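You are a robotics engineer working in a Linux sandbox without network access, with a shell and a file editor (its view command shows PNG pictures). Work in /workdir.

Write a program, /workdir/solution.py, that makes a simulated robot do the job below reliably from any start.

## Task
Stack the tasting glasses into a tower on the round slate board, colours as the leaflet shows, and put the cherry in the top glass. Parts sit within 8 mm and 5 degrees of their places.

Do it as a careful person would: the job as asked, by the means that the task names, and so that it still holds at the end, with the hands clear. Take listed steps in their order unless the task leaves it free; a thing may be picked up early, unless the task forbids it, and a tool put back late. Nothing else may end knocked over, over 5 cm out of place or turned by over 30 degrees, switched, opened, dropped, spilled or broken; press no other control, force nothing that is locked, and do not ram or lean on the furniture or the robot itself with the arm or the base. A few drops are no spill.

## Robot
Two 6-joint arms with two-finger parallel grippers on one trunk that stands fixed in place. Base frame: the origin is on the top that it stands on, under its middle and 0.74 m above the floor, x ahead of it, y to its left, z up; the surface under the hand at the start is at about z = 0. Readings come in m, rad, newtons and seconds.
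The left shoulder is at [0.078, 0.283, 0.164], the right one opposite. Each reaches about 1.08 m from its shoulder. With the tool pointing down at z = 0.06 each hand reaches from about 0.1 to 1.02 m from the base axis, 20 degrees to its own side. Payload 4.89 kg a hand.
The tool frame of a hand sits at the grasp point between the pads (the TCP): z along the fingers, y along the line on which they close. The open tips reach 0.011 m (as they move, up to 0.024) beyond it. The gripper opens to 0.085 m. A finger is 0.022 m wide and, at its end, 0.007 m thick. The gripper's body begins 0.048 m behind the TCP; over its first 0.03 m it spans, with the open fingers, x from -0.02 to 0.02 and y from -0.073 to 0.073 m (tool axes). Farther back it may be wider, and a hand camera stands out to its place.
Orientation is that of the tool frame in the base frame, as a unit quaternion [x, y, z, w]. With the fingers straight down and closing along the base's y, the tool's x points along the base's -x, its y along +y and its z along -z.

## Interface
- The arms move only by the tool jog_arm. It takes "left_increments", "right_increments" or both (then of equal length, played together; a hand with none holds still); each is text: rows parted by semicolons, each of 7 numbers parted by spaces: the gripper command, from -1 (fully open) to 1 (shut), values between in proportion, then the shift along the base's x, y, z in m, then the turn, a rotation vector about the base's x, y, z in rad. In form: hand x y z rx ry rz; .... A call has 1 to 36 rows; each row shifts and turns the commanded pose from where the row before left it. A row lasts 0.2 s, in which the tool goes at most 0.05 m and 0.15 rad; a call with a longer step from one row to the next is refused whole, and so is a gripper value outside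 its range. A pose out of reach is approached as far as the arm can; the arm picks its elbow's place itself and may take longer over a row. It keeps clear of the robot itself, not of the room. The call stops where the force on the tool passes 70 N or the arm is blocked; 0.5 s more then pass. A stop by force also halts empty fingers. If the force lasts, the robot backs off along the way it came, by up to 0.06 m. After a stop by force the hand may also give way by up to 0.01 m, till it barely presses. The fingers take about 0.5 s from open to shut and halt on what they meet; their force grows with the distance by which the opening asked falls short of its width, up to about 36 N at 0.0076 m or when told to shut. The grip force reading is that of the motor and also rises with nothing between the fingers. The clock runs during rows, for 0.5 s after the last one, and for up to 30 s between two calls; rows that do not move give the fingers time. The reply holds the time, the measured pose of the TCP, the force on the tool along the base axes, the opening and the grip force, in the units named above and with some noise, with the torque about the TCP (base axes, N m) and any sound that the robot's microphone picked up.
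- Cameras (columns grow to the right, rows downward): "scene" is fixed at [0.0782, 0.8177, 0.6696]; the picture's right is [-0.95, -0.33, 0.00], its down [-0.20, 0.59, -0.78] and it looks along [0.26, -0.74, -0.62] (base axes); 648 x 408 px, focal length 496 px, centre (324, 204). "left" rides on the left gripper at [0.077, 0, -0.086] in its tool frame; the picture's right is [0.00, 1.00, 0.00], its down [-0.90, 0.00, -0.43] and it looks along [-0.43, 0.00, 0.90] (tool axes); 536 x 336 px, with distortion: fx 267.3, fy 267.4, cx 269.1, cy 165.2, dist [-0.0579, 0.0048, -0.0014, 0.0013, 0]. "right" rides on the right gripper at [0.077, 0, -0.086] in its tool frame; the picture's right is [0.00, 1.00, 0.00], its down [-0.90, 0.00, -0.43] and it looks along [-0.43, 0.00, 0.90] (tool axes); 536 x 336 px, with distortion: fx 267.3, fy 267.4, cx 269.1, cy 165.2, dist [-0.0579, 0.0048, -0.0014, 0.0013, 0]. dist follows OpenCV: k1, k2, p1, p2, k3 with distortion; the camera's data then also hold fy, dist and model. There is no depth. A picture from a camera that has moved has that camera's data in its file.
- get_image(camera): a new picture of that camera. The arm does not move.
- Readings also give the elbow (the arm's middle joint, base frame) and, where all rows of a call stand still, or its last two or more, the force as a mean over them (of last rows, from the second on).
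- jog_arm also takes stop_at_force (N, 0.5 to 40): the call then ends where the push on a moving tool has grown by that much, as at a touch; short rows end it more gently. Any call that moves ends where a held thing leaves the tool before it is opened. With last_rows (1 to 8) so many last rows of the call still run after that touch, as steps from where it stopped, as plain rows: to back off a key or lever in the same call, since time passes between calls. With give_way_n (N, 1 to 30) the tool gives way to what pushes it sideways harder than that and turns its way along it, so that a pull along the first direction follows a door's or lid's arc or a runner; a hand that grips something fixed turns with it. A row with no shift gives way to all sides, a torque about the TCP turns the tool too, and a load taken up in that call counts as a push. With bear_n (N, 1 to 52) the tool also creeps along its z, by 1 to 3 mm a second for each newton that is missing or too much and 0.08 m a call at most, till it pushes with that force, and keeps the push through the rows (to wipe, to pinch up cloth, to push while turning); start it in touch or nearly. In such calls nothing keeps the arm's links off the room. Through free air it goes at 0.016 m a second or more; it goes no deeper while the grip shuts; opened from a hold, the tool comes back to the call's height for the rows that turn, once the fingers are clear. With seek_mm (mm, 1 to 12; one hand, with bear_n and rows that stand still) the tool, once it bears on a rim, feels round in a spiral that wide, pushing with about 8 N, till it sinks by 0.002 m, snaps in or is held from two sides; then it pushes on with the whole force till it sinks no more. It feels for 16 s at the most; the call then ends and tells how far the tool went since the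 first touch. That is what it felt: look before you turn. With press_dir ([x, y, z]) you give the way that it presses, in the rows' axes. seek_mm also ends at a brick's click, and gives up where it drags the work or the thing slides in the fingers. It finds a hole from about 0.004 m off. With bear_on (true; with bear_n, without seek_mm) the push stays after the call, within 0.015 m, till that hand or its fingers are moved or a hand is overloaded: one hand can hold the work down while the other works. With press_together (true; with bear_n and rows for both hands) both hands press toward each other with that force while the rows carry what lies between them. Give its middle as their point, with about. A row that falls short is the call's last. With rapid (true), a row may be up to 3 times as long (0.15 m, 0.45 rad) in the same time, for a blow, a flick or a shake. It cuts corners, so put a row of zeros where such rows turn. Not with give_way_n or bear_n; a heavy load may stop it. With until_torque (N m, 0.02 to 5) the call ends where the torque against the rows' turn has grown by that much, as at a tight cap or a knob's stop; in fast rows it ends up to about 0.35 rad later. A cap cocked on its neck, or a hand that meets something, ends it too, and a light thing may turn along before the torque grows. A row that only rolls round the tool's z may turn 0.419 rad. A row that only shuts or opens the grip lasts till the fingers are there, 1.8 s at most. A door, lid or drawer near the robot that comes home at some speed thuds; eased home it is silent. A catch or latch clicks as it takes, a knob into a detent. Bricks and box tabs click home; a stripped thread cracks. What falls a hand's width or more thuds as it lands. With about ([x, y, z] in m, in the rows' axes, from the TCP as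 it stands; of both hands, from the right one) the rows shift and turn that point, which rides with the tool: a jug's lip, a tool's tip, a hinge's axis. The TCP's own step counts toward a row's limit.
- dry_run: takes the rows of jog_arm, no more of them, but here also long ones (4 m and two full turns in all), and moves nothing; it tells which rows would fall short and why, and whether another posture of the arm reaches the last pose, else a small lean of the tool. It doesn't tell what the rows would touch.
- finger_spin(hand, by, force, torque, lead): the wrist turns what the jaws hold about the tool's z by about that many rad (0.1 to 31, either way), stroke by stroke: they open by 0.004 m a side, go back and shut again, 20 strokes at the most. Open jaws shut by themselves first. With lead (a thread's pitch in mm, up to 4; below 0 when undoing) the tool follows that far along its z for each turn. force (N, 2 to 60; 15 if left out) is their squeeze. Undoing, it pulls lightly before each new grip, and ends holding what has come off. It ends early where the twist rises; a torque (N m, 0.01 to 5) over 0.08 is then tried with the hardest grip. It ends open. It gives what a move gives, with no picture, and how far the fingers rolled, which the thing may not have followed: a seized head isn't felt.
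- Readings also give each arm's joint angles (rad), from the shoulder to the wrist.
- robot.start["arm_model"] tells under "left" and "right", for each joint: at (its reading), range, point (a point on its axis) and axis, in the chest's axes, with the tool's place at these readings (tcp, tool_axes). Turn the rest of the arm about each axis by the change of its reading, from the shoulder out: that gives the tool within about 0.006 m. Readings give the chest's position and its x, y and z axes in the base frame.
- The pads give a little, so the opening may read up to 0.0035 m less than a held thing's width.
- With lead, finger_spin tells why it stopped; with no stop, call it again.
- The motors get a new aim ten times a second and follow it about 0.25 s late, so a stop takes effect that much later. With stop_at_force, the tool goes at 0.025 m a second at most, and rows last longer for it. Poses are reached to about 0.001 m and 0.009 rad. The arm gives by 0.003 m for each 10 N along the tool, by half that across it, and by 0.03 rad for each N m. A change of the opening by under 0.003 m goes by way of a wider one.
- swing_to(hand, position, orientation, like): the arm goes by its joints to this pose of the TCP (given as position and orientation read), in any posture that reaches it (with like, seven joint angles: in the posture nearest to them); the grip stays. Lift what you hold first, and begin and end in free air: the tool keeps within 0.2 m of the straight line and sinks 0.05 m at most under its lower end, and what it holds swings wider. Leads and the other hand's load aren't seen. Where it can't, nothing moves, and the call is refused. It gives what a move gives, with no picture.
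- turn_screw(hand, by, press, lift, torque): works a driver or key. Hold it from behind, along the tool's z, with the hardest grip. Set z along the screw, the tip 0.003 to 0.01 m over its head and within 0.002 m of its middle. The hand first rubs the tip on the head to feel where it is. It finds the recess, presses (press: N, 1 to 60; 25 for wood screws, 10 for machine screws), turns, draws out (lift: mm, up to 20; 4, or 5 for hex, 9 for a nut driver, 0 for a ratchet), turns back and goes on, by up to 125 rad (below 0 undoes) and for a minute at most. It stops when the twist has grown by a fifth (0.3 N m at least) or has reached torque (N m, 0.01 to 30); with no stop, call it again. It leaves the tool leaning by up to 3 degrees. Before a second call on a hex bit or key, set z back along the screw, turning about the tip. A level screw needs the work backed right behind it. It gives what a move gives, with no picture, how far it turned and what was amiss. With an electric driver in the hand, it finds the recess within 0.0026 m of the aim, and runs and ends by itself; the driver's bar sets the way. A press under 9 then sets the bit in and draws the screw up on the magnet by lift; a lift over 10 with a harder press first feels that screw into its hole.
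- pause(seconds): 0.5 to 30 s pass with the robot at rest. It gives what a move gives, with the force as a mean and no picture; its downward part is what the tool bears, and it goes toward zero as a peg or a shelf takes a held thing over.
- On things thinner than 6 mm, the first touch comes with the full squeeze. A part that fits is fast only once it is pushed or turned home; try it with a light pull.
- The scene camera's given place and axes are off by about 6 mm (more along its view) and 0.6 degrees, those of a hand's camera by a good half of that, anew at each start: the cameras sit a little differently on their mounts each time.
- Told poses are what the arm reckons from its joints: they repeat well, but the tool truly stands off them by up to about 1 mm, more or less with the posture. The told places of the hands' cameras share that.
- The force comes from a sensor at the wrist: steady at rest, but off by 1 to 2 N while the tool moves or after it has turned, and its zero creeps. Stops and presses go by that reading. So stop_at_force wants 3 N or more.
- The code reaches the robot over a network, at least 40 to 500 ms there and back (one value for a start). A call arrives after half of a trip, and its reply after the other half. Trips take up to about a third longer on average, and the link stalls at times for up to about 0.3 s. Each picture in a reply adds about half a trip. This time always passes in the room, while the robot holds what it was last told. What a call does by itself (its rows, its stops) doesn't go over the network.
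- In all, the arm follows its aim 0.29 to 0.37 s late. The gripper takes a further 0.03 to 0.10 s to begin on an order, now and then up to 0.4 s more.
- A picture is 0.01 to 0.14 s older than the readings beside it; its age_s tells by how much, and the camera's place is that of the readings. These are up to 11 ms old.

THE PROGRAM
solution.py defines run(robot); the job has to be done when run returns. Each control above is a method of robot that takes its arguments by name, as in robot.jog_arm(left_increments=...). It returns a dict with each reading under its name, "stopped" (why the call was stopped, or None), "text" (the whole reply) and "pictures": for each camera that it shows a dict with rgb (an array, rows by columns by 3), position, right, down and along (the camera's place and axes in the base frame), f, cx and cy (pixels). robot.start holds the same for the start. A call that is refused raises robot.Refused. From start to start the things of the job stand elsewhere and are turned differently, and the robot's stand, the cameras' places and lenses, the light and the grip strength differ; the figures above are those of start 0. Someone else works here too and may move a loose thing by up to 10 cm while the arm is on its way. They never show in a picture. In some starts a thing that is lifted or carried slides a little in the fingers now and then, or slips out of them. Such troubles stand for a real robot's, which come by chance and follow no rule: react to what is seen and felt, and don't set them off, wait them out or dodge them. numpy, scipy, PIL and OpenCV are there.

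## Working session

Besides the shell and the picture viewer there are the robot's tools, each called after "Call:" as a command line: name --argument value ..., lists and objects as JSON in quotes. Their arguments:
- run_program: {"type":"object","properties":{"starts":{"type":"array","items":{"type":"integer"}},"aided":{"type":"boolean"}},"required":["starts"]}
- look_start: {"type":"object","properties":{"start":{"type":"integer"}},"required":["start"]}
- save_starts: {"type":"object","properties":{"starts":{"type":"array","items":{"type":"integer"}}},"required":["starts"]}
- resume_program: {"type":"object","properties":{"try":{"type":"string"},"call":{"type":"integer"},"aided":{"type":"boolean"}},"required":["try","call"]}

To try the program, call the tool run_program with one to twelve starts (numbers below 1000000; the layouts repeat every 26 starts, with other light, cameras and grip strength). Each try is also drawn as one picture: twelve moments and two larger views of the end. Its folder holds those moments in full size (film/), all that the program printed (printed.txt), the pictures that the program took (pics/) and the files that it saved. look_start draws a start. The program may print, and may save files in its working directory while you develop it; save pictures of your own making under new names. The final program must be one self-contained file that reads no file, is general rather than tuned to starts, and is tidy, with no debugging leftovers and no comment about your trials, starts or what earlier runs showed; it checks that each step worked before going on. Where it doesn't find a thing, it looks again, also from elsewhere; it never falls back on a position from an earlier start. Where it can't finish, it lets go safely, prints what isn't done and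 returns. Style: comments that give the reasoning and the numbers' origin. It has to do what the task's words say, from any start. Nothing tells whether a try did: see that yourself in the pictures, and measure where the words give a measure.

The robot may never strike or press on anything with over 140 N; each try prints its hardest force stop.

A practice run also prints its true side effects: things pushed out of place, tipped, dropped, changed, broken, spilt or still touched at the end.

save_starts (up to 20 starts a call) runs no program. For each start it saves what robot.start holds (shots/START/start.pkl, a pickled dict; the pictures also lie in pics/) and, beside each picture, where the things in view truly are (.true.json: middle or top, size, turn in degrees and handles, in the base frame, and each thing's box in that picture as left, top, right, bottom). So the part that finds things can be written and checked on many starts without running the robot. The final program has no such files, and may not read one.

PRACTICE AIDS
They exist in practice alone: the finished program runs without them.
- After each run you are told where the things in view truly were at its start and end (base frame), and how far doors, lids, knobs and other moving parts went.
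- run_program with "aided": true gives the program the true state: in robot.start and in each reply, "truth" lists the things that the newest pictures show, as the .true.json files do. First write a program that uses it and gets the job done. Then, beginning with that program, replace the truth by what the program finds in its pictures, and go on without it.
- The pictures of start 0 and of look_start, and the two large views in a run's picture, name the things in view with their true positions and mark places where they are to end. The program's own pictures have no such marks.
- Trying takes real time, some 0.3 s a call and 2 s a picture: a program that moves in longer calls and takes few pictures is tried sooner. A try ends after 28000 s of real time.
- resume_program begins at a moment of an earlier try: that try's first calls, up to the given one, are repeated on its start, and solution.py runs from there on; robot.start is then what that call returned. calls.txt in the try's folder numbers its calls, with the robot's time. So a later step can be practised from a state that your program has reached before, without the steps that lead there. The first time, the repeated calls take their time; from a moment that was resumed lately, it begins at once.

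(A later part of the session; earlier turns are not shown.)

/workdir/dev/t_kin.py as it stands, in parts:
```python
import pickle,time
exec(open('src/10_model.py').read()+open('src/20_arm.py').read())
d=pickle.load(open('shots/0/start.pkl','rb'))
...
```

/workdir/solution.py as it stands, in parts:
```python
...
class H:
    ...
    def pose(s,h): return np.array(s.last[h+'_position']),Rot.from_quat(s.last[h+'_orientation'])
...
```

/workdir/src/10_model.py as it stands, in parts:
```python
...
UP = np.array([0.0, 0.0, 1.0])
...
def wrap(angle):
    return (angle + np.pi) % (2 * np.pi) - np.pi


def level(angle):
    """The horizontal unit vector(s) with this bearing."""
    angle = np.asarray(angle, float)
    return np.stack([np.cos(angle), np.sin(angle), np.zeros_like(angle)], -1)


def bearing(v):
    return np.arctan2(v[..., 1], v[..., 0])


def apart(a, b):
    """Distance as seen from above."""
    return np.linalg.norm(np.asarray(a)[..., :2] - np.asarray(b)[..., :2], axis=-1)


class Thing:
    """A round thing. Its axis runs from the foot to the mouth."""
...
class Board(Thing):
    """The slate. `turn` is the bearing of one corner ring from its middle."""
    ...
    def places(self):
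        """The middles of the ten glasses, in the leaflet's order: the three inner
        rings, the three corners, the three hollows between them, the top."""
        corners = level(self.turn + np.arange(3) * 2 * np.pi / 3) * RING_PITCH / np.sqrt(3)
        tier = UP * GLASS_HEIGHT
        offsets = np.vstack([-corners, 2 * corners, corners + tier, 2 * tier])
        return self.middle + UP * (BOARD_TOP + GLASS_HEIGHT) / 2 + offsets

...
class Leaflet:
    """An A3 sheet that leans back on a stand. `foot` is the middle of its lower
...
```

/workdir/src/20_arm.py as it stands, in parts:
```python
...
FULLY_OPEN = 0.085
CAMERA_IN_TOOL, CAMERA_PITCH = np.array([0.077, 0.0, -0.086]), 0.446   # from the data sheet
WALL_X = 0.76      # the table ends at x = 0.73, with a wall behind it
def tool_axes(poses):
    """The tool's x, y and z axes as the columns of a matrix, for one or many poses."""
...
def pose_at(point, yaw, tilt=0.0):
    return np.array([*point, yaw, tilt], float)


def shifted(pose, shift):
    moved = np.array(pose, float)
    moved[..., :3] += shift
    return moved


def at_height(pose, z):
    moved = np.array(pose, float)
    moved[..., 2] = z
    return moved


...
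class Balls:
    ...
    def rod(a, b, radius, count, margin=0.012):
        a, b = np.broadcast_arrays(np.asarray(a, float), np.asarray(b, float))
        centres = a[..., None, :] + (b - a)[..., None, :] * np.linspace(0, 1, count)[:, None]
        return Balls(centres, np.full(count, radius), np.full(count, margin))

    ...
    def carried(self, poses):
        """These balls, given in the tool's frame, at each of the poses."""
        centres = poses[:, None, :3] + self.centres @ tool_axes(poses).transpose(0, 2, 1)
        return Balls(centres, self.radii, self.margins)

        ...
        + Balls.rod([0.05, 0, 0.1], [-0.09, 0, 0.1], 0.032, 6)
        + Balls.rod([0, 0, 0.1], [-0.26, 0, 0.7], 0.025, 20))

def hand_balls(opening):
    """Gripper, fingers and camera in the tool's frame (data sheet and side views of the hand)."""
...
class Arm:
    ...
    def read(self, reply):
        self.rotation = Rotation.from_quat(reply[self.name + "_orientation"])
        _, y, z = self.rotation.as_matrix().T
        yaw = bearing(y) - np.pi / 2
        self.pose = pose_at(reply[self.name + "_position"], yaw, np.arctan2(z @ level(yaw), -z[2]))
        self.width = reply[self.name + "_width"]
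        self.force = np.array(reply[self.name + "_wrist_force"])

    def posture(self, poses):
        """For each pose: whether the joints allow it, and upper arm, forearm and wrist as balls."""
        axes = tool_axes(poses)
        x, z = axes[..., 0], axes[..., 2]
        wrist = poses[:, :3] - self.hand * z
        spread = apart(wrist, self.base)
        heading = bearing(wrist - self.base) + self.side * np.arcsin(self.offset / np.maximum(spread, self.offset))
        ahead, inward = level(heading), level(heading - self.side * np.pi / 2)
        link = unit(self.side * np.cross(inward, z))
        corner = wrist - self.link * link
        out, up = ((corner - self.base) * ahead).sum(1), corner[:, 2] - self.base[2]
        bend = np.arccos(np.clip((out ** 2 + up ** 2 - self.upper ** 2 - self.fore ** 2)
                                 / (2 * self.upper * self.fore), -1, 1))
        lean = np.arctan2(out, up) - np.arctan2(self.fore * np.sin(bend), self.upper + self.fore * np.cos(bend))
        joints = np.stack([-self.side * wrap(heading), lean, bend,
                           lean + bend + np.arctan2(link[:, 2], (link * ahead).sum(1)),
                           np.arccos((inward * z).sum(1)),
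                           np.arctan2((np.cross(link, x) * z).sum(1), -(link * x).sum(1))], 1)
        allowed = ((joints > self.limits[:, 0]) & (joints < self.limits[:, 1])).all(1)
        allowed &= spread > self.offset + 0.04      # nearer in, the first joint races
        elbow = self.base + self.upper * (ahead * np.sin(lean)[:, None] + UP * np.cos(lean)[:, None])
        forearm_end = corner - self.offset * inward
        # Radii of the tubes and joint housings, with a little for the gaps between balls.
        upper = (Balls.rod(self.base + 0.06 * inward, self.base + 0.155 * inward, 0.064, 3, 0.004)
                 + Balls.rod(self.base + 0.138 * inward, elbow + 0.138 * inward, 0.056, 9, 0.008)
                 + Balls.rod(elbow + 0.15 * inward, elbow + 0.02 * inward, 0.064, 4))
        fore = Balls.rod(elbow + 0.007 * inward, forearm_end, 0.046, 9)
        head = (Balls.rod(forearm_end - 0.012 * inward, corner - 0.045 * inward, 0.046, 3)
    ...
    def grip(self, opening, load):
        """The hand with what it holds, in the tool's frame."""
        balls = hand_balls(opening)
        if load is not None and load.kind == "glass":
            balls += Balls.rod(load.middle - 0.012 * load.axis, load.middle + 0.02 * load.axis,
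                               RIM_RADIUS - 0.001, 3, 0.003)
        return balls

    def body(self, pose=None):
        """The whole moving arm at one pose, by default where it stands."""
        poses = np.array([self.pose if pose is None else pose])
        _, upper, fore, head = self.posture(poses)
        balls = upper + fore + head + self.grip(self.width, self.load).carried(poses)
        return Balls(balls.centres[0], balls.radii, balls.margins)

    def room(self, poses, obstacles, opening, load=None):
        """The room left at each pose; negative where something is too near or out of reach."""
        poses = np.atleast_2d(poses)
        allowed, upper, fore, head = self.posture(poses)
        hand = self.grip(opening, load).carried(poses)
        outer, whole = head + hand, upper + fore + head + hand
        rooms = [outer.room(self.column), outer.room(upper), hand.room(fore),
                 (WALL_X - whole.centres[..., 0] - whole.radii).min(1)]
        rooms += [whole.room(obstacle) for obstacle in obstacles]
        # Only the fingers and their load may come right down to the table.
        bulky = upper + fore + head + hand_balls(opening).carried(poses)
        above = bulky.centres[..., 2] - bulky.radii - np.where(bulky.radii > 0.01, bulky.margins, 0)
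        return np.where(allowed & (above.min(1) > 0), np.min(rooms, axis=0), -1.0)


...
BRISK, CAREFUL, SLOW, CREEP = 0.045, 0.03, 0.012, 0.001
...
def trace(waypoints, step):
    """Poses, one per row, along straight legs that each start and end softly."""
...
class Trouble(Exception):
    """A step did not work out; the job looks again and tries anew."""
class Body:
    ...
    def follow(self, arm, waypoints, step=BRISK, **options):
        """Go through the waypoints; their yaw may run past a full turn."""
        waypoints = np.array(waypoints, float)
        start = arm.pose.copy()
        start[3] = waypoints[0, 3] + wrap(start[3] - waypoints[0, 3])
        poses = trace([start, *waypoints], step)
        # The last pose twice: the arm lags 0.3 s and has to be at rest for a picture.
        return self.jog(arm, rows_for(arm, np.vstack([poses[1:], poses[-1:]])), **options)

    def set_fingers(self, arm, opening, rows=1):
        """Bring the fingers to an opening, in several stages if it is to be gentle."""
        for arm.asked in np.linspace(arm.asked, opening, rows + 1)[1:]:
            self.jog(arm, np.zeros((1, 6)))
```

```bash
cd /workdir && python3 - <<'E'
s=open('src/20_arm.py').read()
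s=s.replace("Balls.rod([0, 0, 0.1], [-0.26, 0, 0.7], 0.025, 20))","Balls.rod([0, 0, 0.1], [-0.16, 0, 0.78], 0.028, 20))")
s=s.replace('''    def posture(self, poses):
        """For each pose: whether the joints allow it, and upper arm, forearm and wrist as balls."""
''','''    def heading(self, poses):
        """The bearing of the upright plane in which the arm folds."""
        wrist = poses[..., :3] - self.hand * tool_axes(poses)[..., 2]
        spread = np.maximum(apart(wrist, self.base), self.offset)
        return wrap(bearing(wrist - self.base) + self.side * np.arcsin(self.offset / spread))

    def unwound(self, poses):
        """The poses with their yaw counted from the middle of the last joint's range,
        so that going from one to another never crosses that joint's stop."""
        poses = np.array(poses, float)
        heading = self.heading(poses)
        poses[..., 3] = heading + wrap(poses[..., 3] - heading)
        return poses

    def posture(self, poses):
        """For each pose: whether the joints allow it, and upper arm, forearm and wrist as balls."""
''')
s=s.replace('''        spread = apart(wrist, self.base)
        heading = bearing(wrist - self.base) + self.side * np.arcsin(self.offset / np.maximum(spread, self.offset))
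''','''        heading = self.heading(poses)
''')
s=s.replace("-self.side * wrap(heading), lean","-self.side * heading, lean")
s=s.replace("allowed &= spread > self.offset + 0.04 ","allowed &= apart(wrist, self.base) > self.offset + 0.04 ")
open('src/20_arm.py','w').write(s)
E
cat > src/40_plan.py <<'E'
# ---------------------------------------------------------------------------
# Finding ways
# ---------------------------------------------------------------------------

YAWS = np.arange(24) * np.pi / 12
TRAVEL_HEIGHT = 0.13    # of the TCP: a held glass then clears the standing ones by 2 cm
PARK_HEIGHT = 0.38      # well above the leaflet, the tallest thing on the table


class Table:
    """What is known of the things on the table."""

    def __init__(self):
        self.board = None
        self.leaflet = None
        self.things = []

    def solids(self):
        return [s for s in (self.board, self.leaflet, *self.things) if s is not None]


class Mover(Body):
    """Moves the arms between the known things without touching any."""

    def __init__(self, robot, table):
        super().__init__(robot)
        self.table = table

    def surroundings(self, arm, ignore=None):
        """What is in this arm's way however the other one stands."""
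        return [self.fixtures + self.other(arm).column] + [s for s in self.table.solids() if s is not ignore]

    def obstacles(self, arm, ignore=None):
        return self.surroundings(arm, ignore) + [self.other(arm).body()]

    def hazard(self, waypoints):
        """How bad a fall along this way would be: worse from higher up, and near other things."""
        points = trace(waypoints * [1, 1, 1, 0, 0], 0.02)[:, :3]
        weight = 5 * (points[:, 2] - TRAVEL_HEIGHT)
        for thing in self.table.things:
            weight += 2 * np.clip(1 - apart(points, thing.middle) / 0.1, 0, 1)
        return 0.02 * weight.sum()

    def route(self, arm, goal):
        """Waypoints of the best free way to the goal: up, across (perhaps round one corner), down."""
        start, goal = arm.unwound(arm.pose), arm.unwound(goal)
        corners = [(start[:2] + goal[:2]) / 2, start[:2], goal[:2]]
        corners += list(goal[:2] + 0.13 * level(YAWS[::3])[:, :2])
        corners += [arm.base[:2] + reach * level(arm.side * angle)[:2]
                    for reach in (0.27, 0.42) for angle in (-1.2, -0.8, -0.4, 0.0, 0.4)]
        ways = [] if arm.load else [(0.0, np.array([start, goal]))]
        lowest = min(start[2], goal[2])
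        for height in [lowest] + [h for h in (0.16, 0.21, 0.27, 0.34, 0.42) if h > lowest + 0.01]:
            first, second = max(start[2], height), max(goal[2], height)
            for corner in corners:
                before, after = apart(start, corner), apart(corner, goal)
                # The hand turns evenly along the way, or else on only one of the two legs.
                for extra, share in ((0, before / max(before + after, 1e-9)), (0.15, 0), (0.15, 1)):
                    via = np.r_[corner, 0, start[3:] + share * (goal[3:] - start[3:])]
                    way = np.array([start, at_height(start, first), at_height(via, first),
                                    at_height(via, second), at_height(goal, second), goal])
                    if not extra:
                        cost = np.linalg.norm(np.diff(way[:, :3], axis=0), axis=1).sum()
                        cost += self.hazard(way) if arm.load else 0
                    ways.append((cost + extra, way))
        obstacles = self.obstacles(arm)
        here, there = arm.room([start, goal], obstacles, arm.width, arm.load)
        if there < -0.002:
            return None
        for _, way in sorted(ways, key=lambda w: w[0]):
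            poses = trace(way, 0.015)
            # Away from its ends a way keeps 5 mm more; out of a tight spot it just may not get tighter.
            need = np.minimum(np.minimum(here - 0.001 + 0.1 * apart(poses, start),
                                         there - 0.001 + 0.1 * apart(poses, goal)), 0.005)
            if all((arm.room(poses[part], obstacles, arm.width, arm.load) >= need[part]).all()
                   for part in (slice(None, None, 6), slice(None))):
                return straightened(way)[1:]
        return None

    def go(self, arm, goal):
        way = self.route(arm, goal)
        if way is None:
            raise Trouble(f"no free way for the {arm.name} arm")
        self.go_along(arm, way, CAREFUL if arm.load else BRISK)

    def go_along(self, arm, waypoints, step):
        stopped = self.follow(arm, waypoints, step)
        if stopped:
            raise Trouble(f"the {arm.name} arm was stopped: {stopped}")
        if np.linalg.norm(arm.pose[:3] - waypoints[-1][:3]) > 0.005:
            raise Trouble(f"the {arm.name} arm fell short of its goal")

    def rests(self, arm):
        """Poses in which an arm is out of the way, turned more or less to its own side."""
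        poses = []
        for reach in (0.42, 0.3):
            for angle in (0.6, 0.25, 1.0, 1.4, 1.8, -0.1):
                heading = arm.side * angle
                point = arm.base + reach * level(heading) + arm.offset * level(heading - arm.side * np.pi / 2)
                poses.append(at_height(pose_at(point, heading), PARK_HEIGHT))
        return poses

    def rest_for(self, arm, poses):
        """A rest for the other arm that leaves this one room at all these poses, or None."""
        other = self.other(arm)
        rests = sorted(self.rests(other), key=lambda rest: apart(rest, other.pose) > 0.01)
        rests = [rest for rest in rests if other.room(rest, self.surroundings(other), FULLY_OPEN)[0] > 0]
        rooms = [min(arm.room(poses, [other.body(rest)], FULLY_OPEN, alone=False).min(), 0.03) for rest in rests]
        return rests[np.argmax(rooms)] if rests and max(rooms) > 0 else None

    def make_way(self, arm, rest):
        """Send the other arm to its rest; if this one blocks that, it steps aside first."""
        other = self.other(arm)
        if np.linalg.norm(other.pose[:3] - rest[:3]) < 0.01:
            return
        if self.route(other, rest) is None:
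            aside = self.rest_for(other, [rest, other.pose])
            if aside is not None:
                self.go(arm, aside)
        self.go(other, rest)


def straightened(way):
    """The way without waypoints that repeat or lie on a straight leg."""
    kept = [way[0]]
    for point, following in zip(way[1:-1], way[2:]):
        detour = (np.linalg.norm(point - kept[-1]) + np.linalg.norm(following - point)
                  - np.linalg.norm(following - kept[-1]))
        if detour > 1e-5:
            kept.append(point)
    return np.array(kept + [way[-1]])


E
python3 - <<'E'
s=open('/workdir/src/20_arm.py').read()
a=s.index('    def room(self, poses, obstacles, opening'); b=s.index('# -----',a)
s=s[:a]+'''    def room(self, poses, obstacles, opening, load=None, alone=True):
        """The room left at each pose; negative where something is too near or out of reach.
        Without `alone`, only the obstacles count, not the arm itself, the table or the wall."""
        poses = np.atleast_2d(poses)
        allowed, upper, fore, head = self.posture(poses)
        hand = self.grip(opening, load).carried(poses)
        outer, whole = head + hand, upper + fore + head + hand
        rooms = [whole.room(obstacle) for obstacle in obstacles]
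        if alone:
            rooms += [outer.room(self.column), outer.room(upper), hand.room(fore),
                      (WALL_X - whole.centres[..., 0] - whole.radii).min(1)]
            # The fingers, the only thin parts, may come right down to the table.
            bare = fore + head + hand_balls(opening).carried(poses)
            allowed &= (bare.centres[..., 2] > bare.radii + bare.margins * (bare.radii > 0.01)).all(1)
        return np.where(allowed, np.min(rooms, axis=0), -1.0)


'''+s[b:]
open('/workdir/src/20_arm.py','w').write(s)
E
cat > dev/aided_job.py <<'E'
import pickle, time
class Aided:
    def __init__(s,robot):
        s.robot=robot; s.t=Table(); s.m=Mover(robot,s.t); s.n=0; s.truth=[]
        j=robot.jog_arm
        class W:
            Refused=robot.Refused
            def jog_arm(_,**k):
                r=j(**k); s.last=r
                if r['stopped'] or 'sound' in r['text']: print('  STOP',r['time'],r['stopped'],[l for l in r['text'].split('\n') if 'sound' in l])
                return r
        s.m.robot=W()
    def absorb(s,truth):
        s.truth=truth
        for t in truth:
            c=np.array(t['centre']); n=t['name']
            if 'board' in n: s.t.board=Board(c[0],c[1],np.radians(t['yaw']+90))
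            elif 'leaflet' in n:
                a=np.radians(t['yaw']+90); f=c-level(a)*0.0965; s.t.leaflet=Leaflet(f[0],f[1],a)
            else:
                k='glass' if 'glass' in n else 'dish' if 'dish' in n else 'cherry'
                if any(a.load and np.linalg.norm(a.pose[:3]-c)<0.06 for a in s.m.arms): continue
                if not any(o.kind==k and np.linalg.norm(o.middle-c)<0.015 for o in s.t.things):
                    th=Thing(k,c,colour=n.split()[0]); th.tilt=t['tilt']; s.t.things.append(th)
    def pic(s,arm,tag):
        r=s.robot.get_image(camera=arm.name); s.n+=1
        r['arms']={a.name:(a.pose,a.width,a.load is not None) for a in s.m.arms}
        pickle.dump(r,open(f'p{s.n:03d}_{tag}.pkl','wb')); s.absorb(r['truth']); return r['truth']
    def look_at(s,point,dist,tag,yaws=YAWS[::2],tilts=(-0.3,),arms=None):
        c=[]
        for arm in arms or s.m.arms:
            P=np.array([[0,0,0,y,t] for y in yaws for t in tilts],float)
            A=tool_axes(P); d=level(P[:,3])*np.sin(P[:,4:5]+CAMERA_PITCH-0.12)-UP*np.cos(P[:,4:5]+CAMERA_PITCH-0.12)
            P[:,:3]=point-dist*d-A@CAMERA_IN_TOOL
            room=arm.room(P,s.m.surroundings(arm),FULLY_OPEN); P=arm.unwound(P); h=arm.unwound(arm.pose)
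            c+=[(apart(p,arm.base)*3+0.1*abs(p[3]-h[3]),arm,p) for p,r in zip(P,room) if r>0.005]
        for _,arm,p in sorted(c,key=lambda x:x[0])[:12]:
            rest=s.m.rest_for(arm,[p])
            if rest is None: continue
            try:
                s.m.make_way(arm,rest); s.m.go(arm,p)
            except Trouble as e: print('look',e); continue
            return s.pic(arm,tag)
        print('no view of',point)
    def plan(s,th,place,dz):
        c=[]
        for arm in s.m.arms:
            ob=s.m.surroundings(arm,th)
            for tilt in (0,-.25,.25,-.5,.5,-.75):
                def best(pt,op,ups):
                    P=np.array([pose_at(pt,y,tilt) for y in YAWS])
                    return arm.unwound(P),np.min([arm.room(shifted(P,UP*u),ob,op) for u in ups],0)
                A,ra=best(th.middle+UP*dz,0.08 if th.kind=='glass' else 0.045,(0,.04,.08))
                B,rb=best(place+UP*dz,0.066 if th.kind=='glass' else 0.02,(0,.04,.08) if th.kind=='glass' else (.04,))
                h=arm.unwound(arm.pose)
                cost=(-30*np.minimum(ra,.012)+.03*abs(A[:,3]-h[3]))[:,None]-40*np.minimum(rb,.012)[None]+.04*abs(A[:,3,None]-B[None,:,3])+abs(tilt)+apart(th.middle,arm.base)
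                cost[ra<0]=99; cost[:,rb<0]=99
                for i in range(len(A)):
                    j=cost[i].argmin()
                    if cost[i,j]<50: c.append((cost[i,j],arm,A[i],B[j],ra[i],rb[j]))
        for k,arm,a,b,ra,rb in sorted(c,key=lambda x:x[0]):
            rest=s.m.rest_for(arm,[a,shifted(a,UP*.08),b,shifted(b,UP*.08)])
            if rest is not None:
                print('plan',th.colour,arm.name,a.round(3),b.round(3),round(ra,3),round(rb,3)); return arm,a,b,rest
        raise Trouble('no plan')
    def near(s,truth,p,name):
        c=[t for t in truth if name in t['name']]
        t=min(c,key=lambda t:np.linalg.norm(np.array(t['centre'])-p)); return np.array(t['centre']),t['tilt']
    def transfer(s,th,place):
        m=s.m; g=th.kind=='glass'; dz=0.02 if g else 0.017
        arm,a,b,rest=s.plan(th,place,dz); m.make_way(arm,rest)
        arm.asked=0.08 if g else 0.045
        m.go(arm,at_height(a,TRAVEL_HEIGHT))
        c,_=s.near(s.pic(arm,'hover'),th.middle,th.colour)
        if apart(c,th.middle)>0.004:
            print('MOVED',th.middle,c); s.t.things.remove(th); s.absorb(s.truth); raise Trouble('moved')
        m.go_along(arm,[a],0.02); 
        c,_=s.near(s.pic(arm,'down'),th.middle,th.colour)
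        if apart(c,th.middle)>0.004:
            print('MOVED LATE',th.middle,c); s.t.things.remove(th); s.absorb(s.truth); m.go_along(arm,[at_height(a,TRAVEL_HEIGHT)],0.02); raise Trouble('moved')
        m.set_fingers(arm,0.042 if g else 0.016,2)
        s.t.things.remove(th); R=tool_axes(arm.pose)
        arm.load=Thing(th.kind,(th.middle-arm.pose[:3])@R,UP@R,th.colour)
        print(' grip',arm.width,s.last[arm.name+'_grasp_force'])
        try:
            m.go_along(arm,[at_height(a,TRAVEL_HEIGHT)],0.02)
            m.go(arm,at_height(b,max(TRAVEL_HEIGHT+.01,b[2]+(0.03 if g else 0.05))))
            c,tl=s.near(s.pic(arm,'held'),arm.pose[:3]-UP*dz,th.colour); off=c-arm.pose[:3]; print(' held',off.round(4),tl,arm.width)
            b[:3]=place-off
            m.go_along(arm,[shifted(b,UP*.005)],SLOW)
            if g:
                f=arm.force; st=m.follow(arm,[shifted(b,-UP*.003)],CREEP,stop_at_force=3); print(' set',(arm.pose-b)[:3].round(4),arm.force-f)
        except Trouble as e:
            print('LOST?',e,arm.width,arm.pose.round(3)); arm.load=None; s.robot.pause(seconds=2); m.set_fingers(arm,FULLY_OPEN)
            tr=s.pic(arm,'lost'); print([ (t['centre'],t['tilt']) for t in tr if th.colour in t['name']]); 
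            c,_=s.near(tr,arm.pose[:3],th.colour)
            for y in (0,8,16): s.look_at(c,0.27,'fallen',YAWS[y:y+4],(0,),[arm])
            raise
        m.set_fingers(arm,0.064 if g else 0.028,2); arm.load=None
        m.go_along(arm,[shifted(b,UP*.08)],0.02)
        c,tl=s.near(s.pic(arm,'placed'),place,th.colour); print(' placed',(c-place).round(4),tl)
    def run(s):
        m=s.m; s.absorb(s.robot.start['truth']); s.absorb(s.robot.dry_run(left_increments='-1 0 0 0 0 0 0')['truth'])
        for arm in m.arms: m.go_along(arm,[at_height(arm.pose,PARK_HEIGHT)],BRISK)
        for x,y in ((.4,.5),(.2,.55),(.15,.25),(.38,.25),(.33,.02),(.12,-.02),(.15,-.25),(.4,-.25),(.42,-.5),(.2,-.55)):
            s.look_at(np.array([x,y,0]),0.46,'survey')
        for arm in m.arms[::-1]:
            for y in (0,8,16): s.look_at(s.t.board.middle,0.26,'board',YAWS[y:y+4],(0,),[arm])
        s.look_at(s.t.leaflet.point(.5,.4),0.36,'leaflet',[s.t.leaflet.turn],(.6,))
        for i,col in enumerate(['blue']*3+['clear']*3+['green']*3+['red','cocktail']):
            for k in range(3):
                c=[t for t in s.t.things if t.colour==col and apart(t.middle,s.t.board.middle)>0.09 and (t.tilt<10 or i==10)]
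                if not c: print('none of',col); return
                place=s.t.board.places()[min(i,9)]+UP*(0.025 if i==10 else 0)
                try: s.transfer(min(c,key=lambda t:apart(t.middle,place)),place); break
                except Trouble as e: print('trouble',e)
        for y in (0,8,16): s.look_at(s.t.board.middle+UP*.08,0.33,'tower',YAWS[y:y+4],(.2,0))
        print('cpu',time.process_time())
def run(robot): Aided(robot).run()
E
cat src/10_model.py src/20_arm.py src/40_plan.py dev/aided_job.py > solution.py
```

```text
(no output)
```

Call:
run_program --starts '[0]' --aided true

```text
start 0: the program ran to its end; ended at 257 s after 152 calls; force stops 0; side effects: none; picture: runs/006_start0/film.png
truly, at the start (base frame, m): round slate board middle [0.318, 0.092, 0.005], turned -93.0 degrees; blue tasting glass middle [0.422, 0.454, 0.03], turned 90.0 degrees; blue tasting glass middle [0.156, -0.095, 0.03], turned -86.0 degrees; blue tasting glass middle [0.254, 0.319, 0.03], turned -73.0 degrees; clear tasting glass middle [0.13, 0.009, 0.03], turned 33.0 degrees; clear tasting glass middle [0.345, 0.271, 0.03], turned -95.0 degrees; clear tasting glass middle [0.15, -0.264, 0.03], turned -5.0 degrees; green tasting glass middle [0.269, -0.161, 0.03], turned 24.0 degrees; green tasting glass middle [0.27, 0.396, 0.03], turned -1.0 degrees; green tasting glass middle [0.409, -0.109, 0.03], turned 16.0 degrees; red tasting glass middle [0.202, 0.407, 0.03], turned 0.0 degrees; cocktail cherry middle [0.254, -0.367, 0.01], turned -101.0 degrees; leaflet middle [0.59, 0.09, 0.133], turned -89.0 degrees; cherry dish middle [0.35, -0.28, 0.006], turned -90.0 degrees
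truly, at the end (base frame, m): round slate board middle [0.318, 0.092, 0.005], turned -93.0 degrees; blue tasting glass middle [0.422, 0.454, 0.03], turned 90.0 degrees; blue tasting glass middle [0.335, 0.059, 0.039], turned -93.0 degrees; blue tasting glass middle [0.254, 0.319, 0.03], turned -73.0 degrees; clear tasting glass middle [0.279, 0.032, 0.039], turned 34.0 degrees; clear tasting glass middle [0.345, 0.271, 0.03], turned -95.0 degrees; clear tasting glass middle [0.15, -0.264, 0.03], turned -5.0 degrees; green tasting glass middle [0.298, 0.062, 0.099], turned 24.0 degrees; green tasting glass middle [0.27, 0.396, 0.03], turned -1.0 degrees; green tasting glass middle [0.46, 0.032, 0.023], turned -44.0 degrees; red tasting glass middle [0.202, 0.407, 0.03], turned 0.0 degrees; cocktail cherry middle [0.463, 0.283, 0.011], turned -52.0 degrees; leaflet middle [0.59, 0.09, 0.133], turned -89.0 degrees
stopped in row 9 (right hand): the force on the tool changed by as much as was asked; the commanded pose now lies on the row's line, as far along as the tool got []
 set [-0.0001  0.0001 -0.0003] [-0.1 -0.1  0.7]
 placed [0.0003 0.0005 0.    ] 0
plan green right [ 0.409 -0.109  0.05   3.403  0.   ] [0.354 0.09  0.119 3.403 0.   ] 0.034 0.03
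 grip 0.0511 29.2
 held [-0.0008 -0.0005 -0.0208] 0 0.0511
  STOP 155.1 stopped in row 10 (right hand): the force on the tool changed by as much as was asked; the commanded pose now lies on the row's line, as far along as the tool got []
 set [ 0.0001  0.0003 -0.0002] [ 0.5 -0.8  0.5]
 placed [ 0.106  -0.0581 -0.076 ] 85
plan green left [ 0.27   0.396  0.05   0.524 -0.25 ] [ 0.302  0.124  0.119  0.524 -0.25 ] 0.005 0.031
trouble the right arm fell short of its goal
plan green left [ 0.27   0.396  0.05   0.524 -0.25 ] [ 0.302  0.124  0.119  0.524 -0.25 ] 0.005 0.031
trouble the right arm fell short of its goal
plan green left [ 0.27   0.396  0.05   0.524 -0.25 ] [ 0.302  0.124  0.119  0.524 -0.25 ] 0.005 0.031
trouble the right arm fell short of its goal
plan green right [ 0.269 -0.161  0.05   3.403  0.   ] [0.298 0.062 0.119 3.403 0.   ] 0.057 0.03
 grip 0.0504 35.8
 held [ 0.0006  0.0003 -0.0204] 0 0.0504
  STOP 185.9 stopped in row 9 (right hand): the force on the tool changed by as much as was asked; the commanded pose now lies on the row's line, as far along as the tool got []
 set [-0.0001  0.0004  0.0001] [ 0.  -0.5  1.1]
 placed [-0.0003  0.0003  0.    ] 0
plan red left [ 0.202  0.407  0.05  -0.524 -0.5  ] [ 0.318  0.092  0.179 -0.524 -0.5  ] 0.012 0.029
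trouble the right arm fell short of its goal
plan red left [ 0.202  0.407  0.05  -0.524 -0.5  ] [ 0.318  0.092  0.179 -0.524 -0.5  ] 0.012 0.029
trouble the right arm fell short of its goal
plan red left [ 0.202  0.407  0.05  -0.524 -0.5  ] [ 0.318  0.092  0.179 -0.524 -0.5  ] 0.012 0.029
trouble the right arm fell short of its goal
plan cocktail right [ 0.254 -0.367  0.027  2.356  0.25 ] [0.318 0.092 0.201 2.356 0.25 ] 0.017 0.085
 grip 0.0229 20.9
 held [-0.0009  0.0007 -0.0174] 1 0.0229
 placed [ 0.145  0.191 -0.173] 140
look the left arm fell short of its goal
look the left arm fell short of its goal
look the left arm fell short of its goal
look the left arm fell short of its goal
look the left arm fell short of its goal
look the left arm fell short of its goal
look the left arm fell short of its goal
look the left arm fell short of its goal
cpu 11.746262171
```

```bash
cd /workdir; cut -c1-160 runs/006_start0/printed.txt | uniq -c | head -24; head -20 runs/006_start0/calls.txt | tr '\n' ' '
```

```text
      4 look the right arm fell short of its goal
      1 no view of [0.318  0.092  0.0045]
      3 look the right arm fell short of its goal
      1 no view of [0.318  0.092  0.0045]
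      4 look the right arm fell short of its goal
      1 no view of [0.318  0.092  0.0045]
      2 look the right arm fell short of its goal
      1 no view of [0.57716179 0.08977591 0.15734126]
      1 plan blue left [0.254 0.319 0.05  1.571 0.25 ] [0.282 0.094 0.059 1.571 0.25 ] 0.013 0.029
      1 trouble the right arm fell short of its goal
      1 plan blue left [0.254 0.319 0.05  1.571 0.25 ] [0.282 0.094 0.059 1.571 0.25 ] 0.013 0.029
      1 trouble the right arm fell short of its goal
      1 plan blue left [0.254 0.319 0.05  1.571 0.25 ] [0.282 0.094 0.059 1.571 0.25 ] 0.013 0.029
      1 trouble the right arm fell short of its goal
      1 plan blue right [ 0.156 -0.095  0.05   3.665  0.   ] [0.334 0.06  0.059 3.665 0.   ] 0.016 0.03
      1  grip 0.0511 35.2
      1  held [-0.0018 -0.0022 -0.0404] 3 0.0508
      1   STOP 94.4 stopped in row 7 (right hand): the force on the tool changed by as much as was asked; the commanded pose now lies on the row's line, as far along as
      1  set [ 0.0004 -0.      0.0011] [ 9.5 -2.6  5.8]
      1  placed [ 0.0006 -0.0008  0.    ] 0
      1 plan blue left [0.254 0.319 0.05  1.571 0.25 ] [0.338 0.122 0.059 1.571 0.25 ] 0.013 0.024
      1 trouble the right arm fell short of its goal
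      1 plan blue left [0.254 0.319 0.05  1.571 0.25 ] [0.338 0.122 0.059 1.571 0.25 ] 0.013 0.024
      1 trouble the right arm fell short of its goal
1 0.1 s dry_run 2 1.7 s jog_arm 3 3.5 s jog_arm 4 6.4 s jog_arm 5 8.6 s jog_arm 6 8.8 s get_image 7 11.2 s jog_arm 8 11.3 s get_image 9 14.1 s jog_arm 10 14.3 s get_image 11 16.8 s jog_arm 12 17.2 s get_image 13 20.2 s jog_arm 14 20.3 s get_image 15 24.1 s jog_arm 16 28.2 s jog_arm 17 28.3 s get_image 18 30.9 s jog_arm 19 31.1 s get_image 20 34.0 s jog_arm 
```

```bash
cd /workdir && cat src/10_model.py src/20_arm.py src/40_plan.py dev/aided_job.py - > solution.py <<'E'
_ga=Mover.go_along
def run(robot):
    J=Aided(robot); J.pic=lambda a,t: J.truth
    def ga(self,arm,w,step):
        p=arm.pose.copy()
        try: _ga(self,arm,w,step)
        except Trouble:
            print(arm.name,p.round(3),np.round(w,3),arm.pose.round(3)); print(J.last['text']); raise KeyError
    Mover.go_along=ga
    try: J.run()
    except KeyError: pass
E
```

```text
(no output)
```

Call:
run_program --starts '[0]' --aided true

```text
start 0: the program ran to its end; ended at 54 s after 19 calls; force stops 0; side effects: none; picture: runs/007_start0/film.png
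truly, at the start (base frame, m): round slate board middle [0.318, 0.092, 0.005], turned -93.0 degrees; blue tasting glass middle [0.422, 0.454, 0.03], turned 90.0 degrees; blue tasting glass middle [0.156, -0.095, 0.03], turned -86.0 degrees; blue tasting glass middle [0.254, 0.319, 0.03], turned -73.0 degrees; clear tasting glass middle [0.13, 0.009, 0.03], turned 33.0 degrees; clear tasting glass middle [0.345, 0.271, 0.03], turned -95.0 degrees; clear tasting glass middle [0.15, -0.264, 0.03], turned -5.0 degrees; green tasting glass middle [0.269, -0.161, 0.03], turned 24.0 degrees; green tasting glass middle [0.27, 0.396, 0.03], turned -1.0 degrees; green tasting glass middle [0.409, -0.109, 0.03], turned 16.0 degrees; red tasting glass middle [0.202, 0.407, 0.03], turned 0.0 degrees; cocktail cherry middle [0.254, -0.367, 0.01], turned -101.0 degrees; leaflet middle [0.59, 0.09, 0.133], turned -89.0 degrees; cherry dish middle [0.35, -0.28, 0.006], turned -90.0 degrees
truly, at the end (base frame, m): round slate board middle [0.318, 0.092, 0.005], turned -93.0 degrees; blue tasting glass middle [0.422, 0.454, 0.03], turned 90.0 degrees; blue tasting glass middle [0.156, -0.095, 0.03], turned -86.0 degrees; blue tasting glass middle [0.254, 0.319, 0.03], turned -73.0 degrees; clear tasting glass middle [0.13, 0.009, 0.03], turned 33.0 degrees; clear tasting glass middle [0.345, 0.271, 0.03], turned -95.0 degrees; green tasting glass middle [0.269, -0.161, 0.03], turned 24.0 degrees; green tasting glass middle [0.27, 0.396, 0.03], turned -1.0 degrees; green tasting glass middle [0.409, -0.109, 0.03], turned 16.0 degrees; red tasting glass middle [0.202, 0.407, 0.03], turned 0.0 degrees; cocktail cherry middle [0.254, -0.367, 0.01], turned -101.0 degrees; leaflet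 middle [0.59, 0.09, 0.133], turned -89.0 degrees; cherry dish middle [0.35, -0.28, 0.006], turned -90.0 degrees
right [ 0.317  0.095  0.165 -2.351  0.003] [[ 0.482 -0.546  0.38  -0.6    0.   ]] [ 0.317  0.093  0.166 -2.351 -0.005]
time: 54.2
left_position: [0.4821, 0.5473, 0.3799]
left_orientation: [-0.296, 0.955, 0.001, -0.001]
left_wrist_force: [-0.7, 1.4, 0.1]
left_wrist_torque: [-0.19, -0.06, 0.01]
left_width: 0.0851
left_grasp_force: 0.1
left_joint angles: [-0.6, -0.164, 0.0, 1.635, 1.468, 1.573, 0.0]
left_elbow: [0.0069, 0.375, 0.5829]
right_position: [0.3168, 0.0931, 0.166]
right_orientation: [0.923, 0.385, 0.003, 0.001]
right_wrist_force: [-8.8, 2.3, -4.0]
right_wrist_torque: [-0.5, -1.24, -0.09]
right_width: 0.0851
right_grasp_force: 0.0
right_joint angles: [0.873, 0.244, 0.0, 1.772, 2.021, 1.576, -3.058]
right_elbow: [0.1209, -0.3369, 0.5761]
right hand out of reach, approached as far as the arm can: row 1 (row 1: joint 6 at its end (1 is at the shoulder); short by 0.015 m and 0.052 rad)
right joints allow a turn about the tool's z of: [6.109, 0.0]
chest position: [-0.0001, 0.0001, 0.164]
chest axes: [[1.0, 0.0, 0.0], [0.0, 1.0, 0.0], [0.0, 0.0, 1.0]]
```

```bash
cd /workdir && python3 - <<'E'
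s=open('src/20_arm.py').read()
a=s.index('        """Go through the waypoints; their'); b=s.index('        # The last pose twice')
s=s[:a]+'''        poses = trace(arm.unwound([arm.pose, *waypoints]), step)
'''+s[b:]
open('src/20_arm.py','w').write(s)
s=open('dev/aided_job.py').read()
s=s.replace("if r['stopped'] or 'sound' in r['text']:","if (r['stopped'] and 'as was asked' not in r['stopped']) or 'sound' in r['text'] or 'out of reach' in r['text']:").replace("if 'sound' in l]","if 'sound' in l or 'out of reach' in l]")
s=s.replace("def run(robot): Aided(robot).run()","def run(robot):\n    import contextlib\n    with open('log.txt','w',buffering=1) as f, contextlib.redirect_stdout(f): Aided(robot).run()")
open('dev/aided_job.py','w').write(s)
E
cat src/10_model.py src/20_arm.py src/40_plan.py dev/aided_job.py > solution.py
```

```text
(no output)
```

Call:
run_program --starts '[0,1,2,3,5,15]' --aided true

```text
start 0: the program ran to its end; ended at 425 s after 220 calls; force stops 0; side effects: none; picture: runs/008_start0/film.png
truly, at the start (base frame, m): round slate board middle [0.318, 0.092, 0.005], turned -93.0 degrees; blue tasting glass middle [0.422, 0.454, 0.03], turned 90.0 degrees; blue tasting glass middle [0.156, -0.095, 0.03], turned -86.0 degrees; blue tasting glass middle [0.254, 0.319, 0.03], turned -73.0 degrees; clear tasting glass middle [0.13, 0.009, 0.03], turned 33.0 degrees; clear tasting glass middle [0.345, 0.271, 0.03], turned -95.0 degrees; clear tasting glass middle [0.15, -0.264, 0.03], turned -5.0 degrees; green tasting glass middle [0.269, -0.161, 0.03], turned 24.0 degrees; green tasting glass middle [0.27, 0.396, 0.03], turned -1.0 degrees; green tasting glass middle [0.409, -0.109, 0.03], turned 16.0 degrees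; red tasting glass middle [0.202, 0.407, 0.03], turned 0.0 degrees; cocktail cherry middle [0.254, -0.367, 0.01], turned -101.0 degrees; leaflet middle [0.59, 0.09, 0.133], turned -89.0 degrees; cherry dish middle [0.35, -0.28, 0.006], turned -90.0 degrees
truly, at the end (base frame, m): round slate board middle [0.318, 0.092, 0.005], turned -93.0 degrees; blue tasting glass middle [0.337, 0.123, 0.039], turned 93.0 degrees; blue tasting glass middle [0.282, 0.094, 0.039], turned -74.0 degrees; clear tasting glass middle [0.285, 0.156, 0.039], turned 3.0 degrees; clear tasting glass middle [0.391, 0.088, 0.039], turned -95.0 degrees; clear tasting glass middle [0.279, 0.032, 0.039], turned 145.0 degrees; green tasting glass middle [0.298, 0.061, 0.099], turned 24.0 degrees; green tasting glass middle [0.303, 0.124, 0.099], turned -1.0 degrees; green tasting glass middle [0.354, 0.091, 0.099], turned 16.0 degrees; red tasting glass middle [0.318, 0.092, 0.159], turned -9.0 degrees; cocktail cherry middle [0.315, 0.085, 0.149], turned -90.0 degrees; leaflet middle [0.59, 0.09, 0.133], turned -89.0 degrees

start 1: the program ran to its end; ended at 431 s after 234 calls; force stops 0; side effects: none; picture: runs/008_start1/film.png
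truly, at the start (base frame, m): round slate board middle [0.34, 0.108, 0.005], turned -91.0 degrees; blue tasting glass middle [0.246, 0.438, 0.03], turned -3.0 degrees; blue tasting glass middle [0.136, -0.182, 0.03], turned 38.0 degrees; blue tasting glass middle [0.217, 0.324, 0.03], turned -147.0 degrees; clear tasting glass middle [0.088, 0.161, 0.03], turned 157.0 degrees; clear tasting glass middle [0.436, 0.277, 0.03], turned -72.0 degrees; clear tasting glass middle [0.429, -0.136, 0.03], turned -128.0 degrees; green tasting glass middle [0.114, 0.026, 0.03], turned 103.0 degrees; green tasting glass middle [0.547, 0.499, 0.03], turned 85.0 degrees; red tasting glass middle [0.313, 0.294, 0.03], turned 12.0 degrees; leaflet middle [0.589, 0.015, 0.133], turned -89.0 degrees; cherry dish middle [0.35, -0.28, 0.006], turned -90.0 degrees
truly, at the end (base frame, m): round slate board middle [0.34, 0.108, 0.005], turned -91.0 degrees; blue tasting glass middle [0.358, 0.139, 0.039], turned 72.0 degrees; blue tasting glass middle [0.355, 0.075, 0.039], turned 28.0 degrees; blue tasting glass middle [0.303, 0.108, 0.039], turned -148.0 degrees; clear tasting glass middle [0.305, 0.172, 0.039], turned 157.0 degrees; clear tasting glass middle [0.412, 0.106, 0.039], turned -77.0 degrees; clear tasting glass middle [0.303, 0.046, 0.039], turned -129.0 degrees; green tasting glass middle [0.322, 0.139, 0.099], turned 178.0 degrees; green tasting glass middle [0.322, 0.077, 0.099], turned 84.0 degrees; green tasting glass middle [0.376, 0.108, 0.099], turned 83.0 degrees; red tasting glass middle [0.34, 0.109, 0.159], turned 8.0 degrees; cocktail cherry middle [0.344, 0.106, 0.148], turned 36.0 degrees; leaflet middle [0.589, 0.015, 0.133], turned -89.0 degrees

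start 2: the program ran to its end; ended at 374 s after 204 calls; force stops 0; side effects: none; picture: runs/008_start2/film.png
truly, at the start (base frame, m): round slate board middle [0.275, 0.027, 0.005], turned -82.0 degrees; blue tasting glass middle [0.148, 0.238, 0.03], turned -71.0 degrees; blue tasting glass middle [0.351, 0.297, 0.03], turned -17.0 degrees; clear tasting glass middle [0.326, -0.191, 0.03], turned -88.0 degrees; clear tasting glass middle [0.268, 0.237, 0.03], turned 7.0 degrees; clear tasting glass middle [0.226, -0.314, 0.03], turned 38.0 degrees; green tasting glass middle [0.437, -0.162, 0.03], turned 41.0 degrees; green tasting glass middle [0.461, 0.379, 0.03], turned 69.0 degrees; green tasting glass middle [0.436, -0.25, 0.03], turned -21.0 degrees; red tasting glass middle [0.225, 0.395, 0.03], turned -171.0 degrees; cocktail cherry middle [0.179, -0.156, 0.01], turned -121.0 degrees; leaflet middle [0.594, -0.077, 0.133], turned -90.0 degrees; cherry dish middle [0.35, -0.38, 0.006], turned -90.0 degrees
truly, at the end (base frame, m): round slate board middle [0.275, 0.027, 0.005], turned -82.0 degrees; blue tasting glass middle [0.297, -0.001, 0.039], turned -131.0 degrees; blue tasting glass middle [0.239, 0.022, 0.039], turned -143.0 degrees; blue tasting glass middle [0.289, 0.06, 0.039], turned -17.0 degrees; clear tasting glass middle [0.23, 0.083, 0.039], turned -80.0 degrees; clear tasting glass middle [0.346, 0.037, 0.039], turned 6.0 degrees; clear tasting glass middle [0.248, -0.04, 0.039], turned -97.0 degrees; green tasting glass middle [0.31, 0.031, 0.099], turned 41.0 degrees; green tasting glass middle [0.261, -0.007, 0.099], turned 69.0 degrees; green tasting glass middle [0.252, 0.055, 0.099], turned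 -21.0 degrees; cocktail cherry middle [0.275, 0.027, 0.131], turned -128.0 degrees; cherry dish middle [0.35, -0.38, 0.006], turned -90.0 degrees; leaflet middle [0.594, -0.077, 0.133], turned -90.0 degrees

start 3: the program ran to its end; ended at 388 s after 216 calls; force stops 0; side effects: tower red is still touched; picture: runs/008_start3/film.png
truly, at the start (base frame, m): round slate board middle [0.337, -0.005, 0.005], turned -89.0 degrees; blue tasting glass middle [0.262, 0.334, 0.03], turned 0.0 degrees; blue tasting glass middle [0.365, -0.249, 0.03], turned 111.0 degrees; blue tasting glass middle [0.451, 0.364, 0.03], turned 155.0 degrees; clear tasting glass middle [0.505, -0.304, 0.03], turned 135.0 degrees; clear tasting glass middle [0.319, 0.222, 0.03], turned 43.0 degrees; clear tasting glass middle [0.258, -0.355, 0.03], turned 112.0 degrees; green tasting glass middle [0.079, -0.115, 0.03], turned -24.0 degrees; green tasting glass middle [0.346, 0.437, 0.03], turned 67.0 degrees; green tasting glass middle [0.132, -0.291, 0.03], turned -168.0 degrees; red tasting glass middle [0.14, -0.019, 0.03], turned 155.0 degrees; leaflet middle [0.606, 0.008, 0.133], turned -89.0 degrees; cherry dish middle [0.35, -0.38, 0.006], turned -90.0 degrees
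truly, at the end (base frame, m): round slate board middle [0.337, -0.005, 0.005], turned -89.0 degrees; blue tasting glass middle [0.356, -0.035, 0.039], turned 0.0 degrees; blue tasting glass middle [0.302, -0.005, 0.039], turned 110.0 degrees; blue tasting glass middle [0.354, 0.027, 0.039], turned 155.0 degrees; clear tasting glass middle [0.302, -0.068, 0.039], turned 120.0 degrees; clear tasting glass middle [0.409, -0.003, 0.039], turned 43.0 degrees; clear tasting glass middle [0.299, 0.057, 0.039], turned 156.0 degrees; green tasting glass middle [0.373, -0.004, 0.099], turned -24.0 degrees; green tasting glass middle [0.319, -0.037, 0.099], turned 67.0 degrees; green tasting glass middle [0.319, 0.026, 0.099], turned -138.0 degrees; red tasting glass middle [0.483, -0.547, 0.331], turned 17.0 degrees; cocktail cherry middle [0.484, -0.547, 0.32], turned 22.0 degrees; leaflet middle [0.606, 0.008, 0.133], turned -89.0 degrees; cherry dish middle [0.35, -0.38, 0.006], turned -90.0 degrees

start 5: the program ran to its end; ended at 467 s after 211 calls; force stops 0; side effects: none; picture: runs/008_start5/film.png
truly, at the start (base frame, m): round slate board middle [0.289, 0.045, 0.005], turned 177.0 degrees; blue tasting glass middle [0.346, 0.46, 0.03], turned -169.0 degrees; blue tasting glass middle [0.235, -0.215, 0.03], turned -169.0 degrees; clear tasting glass middle [0.413, -0.357, 0.03], turned -58.0 degrees; clear tasting glass middle [0.378, 0.316, 0.03], turned -64.0 degrees; clear tasting glass middle [0.167, -0.344, 0.03], turned -28.0 degrees; green tasting glass middle [0.247, -0.13, 0.03], turned -94.0 degrees; green tasting glass middle [0.165, 0.255, 0.03], turned 16.0 degrees; green tasting glass middle [0.063, -0.162, 0.03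], turned -37.0 degrees; red tasting glass middle [0.081, 0.124, 0.03], turned -99.0 degrees; cocktail cherry middle [0.257, -0.452, 0.01], turned 93.0 degrees; leaflet middle [0.549, -0.03, 0.133], turned -91.0 degrees; cherry dish middle [0.3, -0.33, 0.006], turned -90.0 degrees
truly, at the end (base frame, m): round slate board middle [0.289, 0.045, 0.005], turned 176.0 degrees; blue tasting glass middle [0.319, 0.025, 0.039], turned -173.0 degrees; blue tasting glass middle [0.291, 0.081, 0.039], turned -168.0 degrees; blue tasting glass middle [0.257, 0.029, 0.039], turned 98.0 degrees; clear tasting glass middle [0.413, -0.357, 0.03], turned -58.0 degrees; clear tasting glass middle [0.354, 0.077, 0.039], turned -68.0 degrees; green tasting glass middle [0.288, 0.009, 0.099], turned -102.0 degrees; green tasting glass middle [0.321, 0.061, 0.099], turned 16.0 degrees; green tasting glass middle [0.26, 0.065, 0.099], turned -37.0 degrees; red tasting glass middle [0.289, 0.045, 0.159], turned -99.0 degrees; cocktail cherry middle [0.289, 0.043, 0.148], turned 85.0 degrees; leaflet middle [0.549, -0.03, 0.133], turned -91.0 degrees

start 15: the program ran to its end; ended at 381 s after 183 calls; force stops 0; side effects: none; picture: runs/008_start15/film.png
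truly, at the start (base frame, m): round slate board middle [0.174, 0.168, 0.005], turned 2.0 degrees; blue tasting glass middle [0.466, 0.503, 0.03], turned 145.0 degrees; blue tasting glass middle [0.458, -0.143, 0.03], turned 106.0 degrees; blue tasting glass middle [0.352, 0.155, 0.03], turned -44.0 degrees; clear tasting glass middle [0.254, 0.409, 0.03], turned 178.0 degrees; clear tasting glass middle [0.211, -0.295, 0.03], turned 173.0 degrees; green tasting glass middle [0.284, -0.048, 0.03], turned 51.0 degrees; green tasting glass middle [0.498, 0.367, 0.03], turned -138.0 degrees; green tasting glass middle [0.367, -0.118, 0.03], turned -168.0 degrees; red tasting glass middle [0.406, 0.044, 0.03], turned 45.0 degrees; cocktail cherry middle [0.409, -0.053, 0.01], turned 4.0 degrees; leaflet middle [0.611, 0.086, 0.133], turned -91.0 degrees; cherry dish middle [0.35, -0.28, 0.006], turned -90.0 degrees
truly, at the end (base frame, m): round slate board middle [0.174, 0.168, 0.005], turned 2.0 degrees; blue tasting glass middle [0.143, 0.185, 0.039], turned 164.0 degrees; blue tasting glass middle [0.203, 0.186, 0.039], turned 91.0 degrees; blue tasting glass middle [0.175, 0.131, 0.039], turned -44.0 degrees; clear tasting glass middle [0.113, 0.13, 0.039], turned 31.0 degrees; clear tasting glass middle [0.238, 0.134, 0.039], turned 179.0 degrees; clear tasting glass middle [0.211, -0.295, 0.03], turned 173.0 degrees; green tasting glass middle [0.173, 0.204, 0.099], turned 51.0 degrees; green tasting glass middle [0.498, 0.367, 0.03], turned -138.0 degrees; green tasting glass middle [0.143, 0.149, 0.099], turned -168.0 degrees; red tasting glass middle [0.406, 0.044, 0.03], turned 45.0 degrees; cocktail cherry middle [0.471, 0.072, 0.011], turned 148.0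 degrees
```

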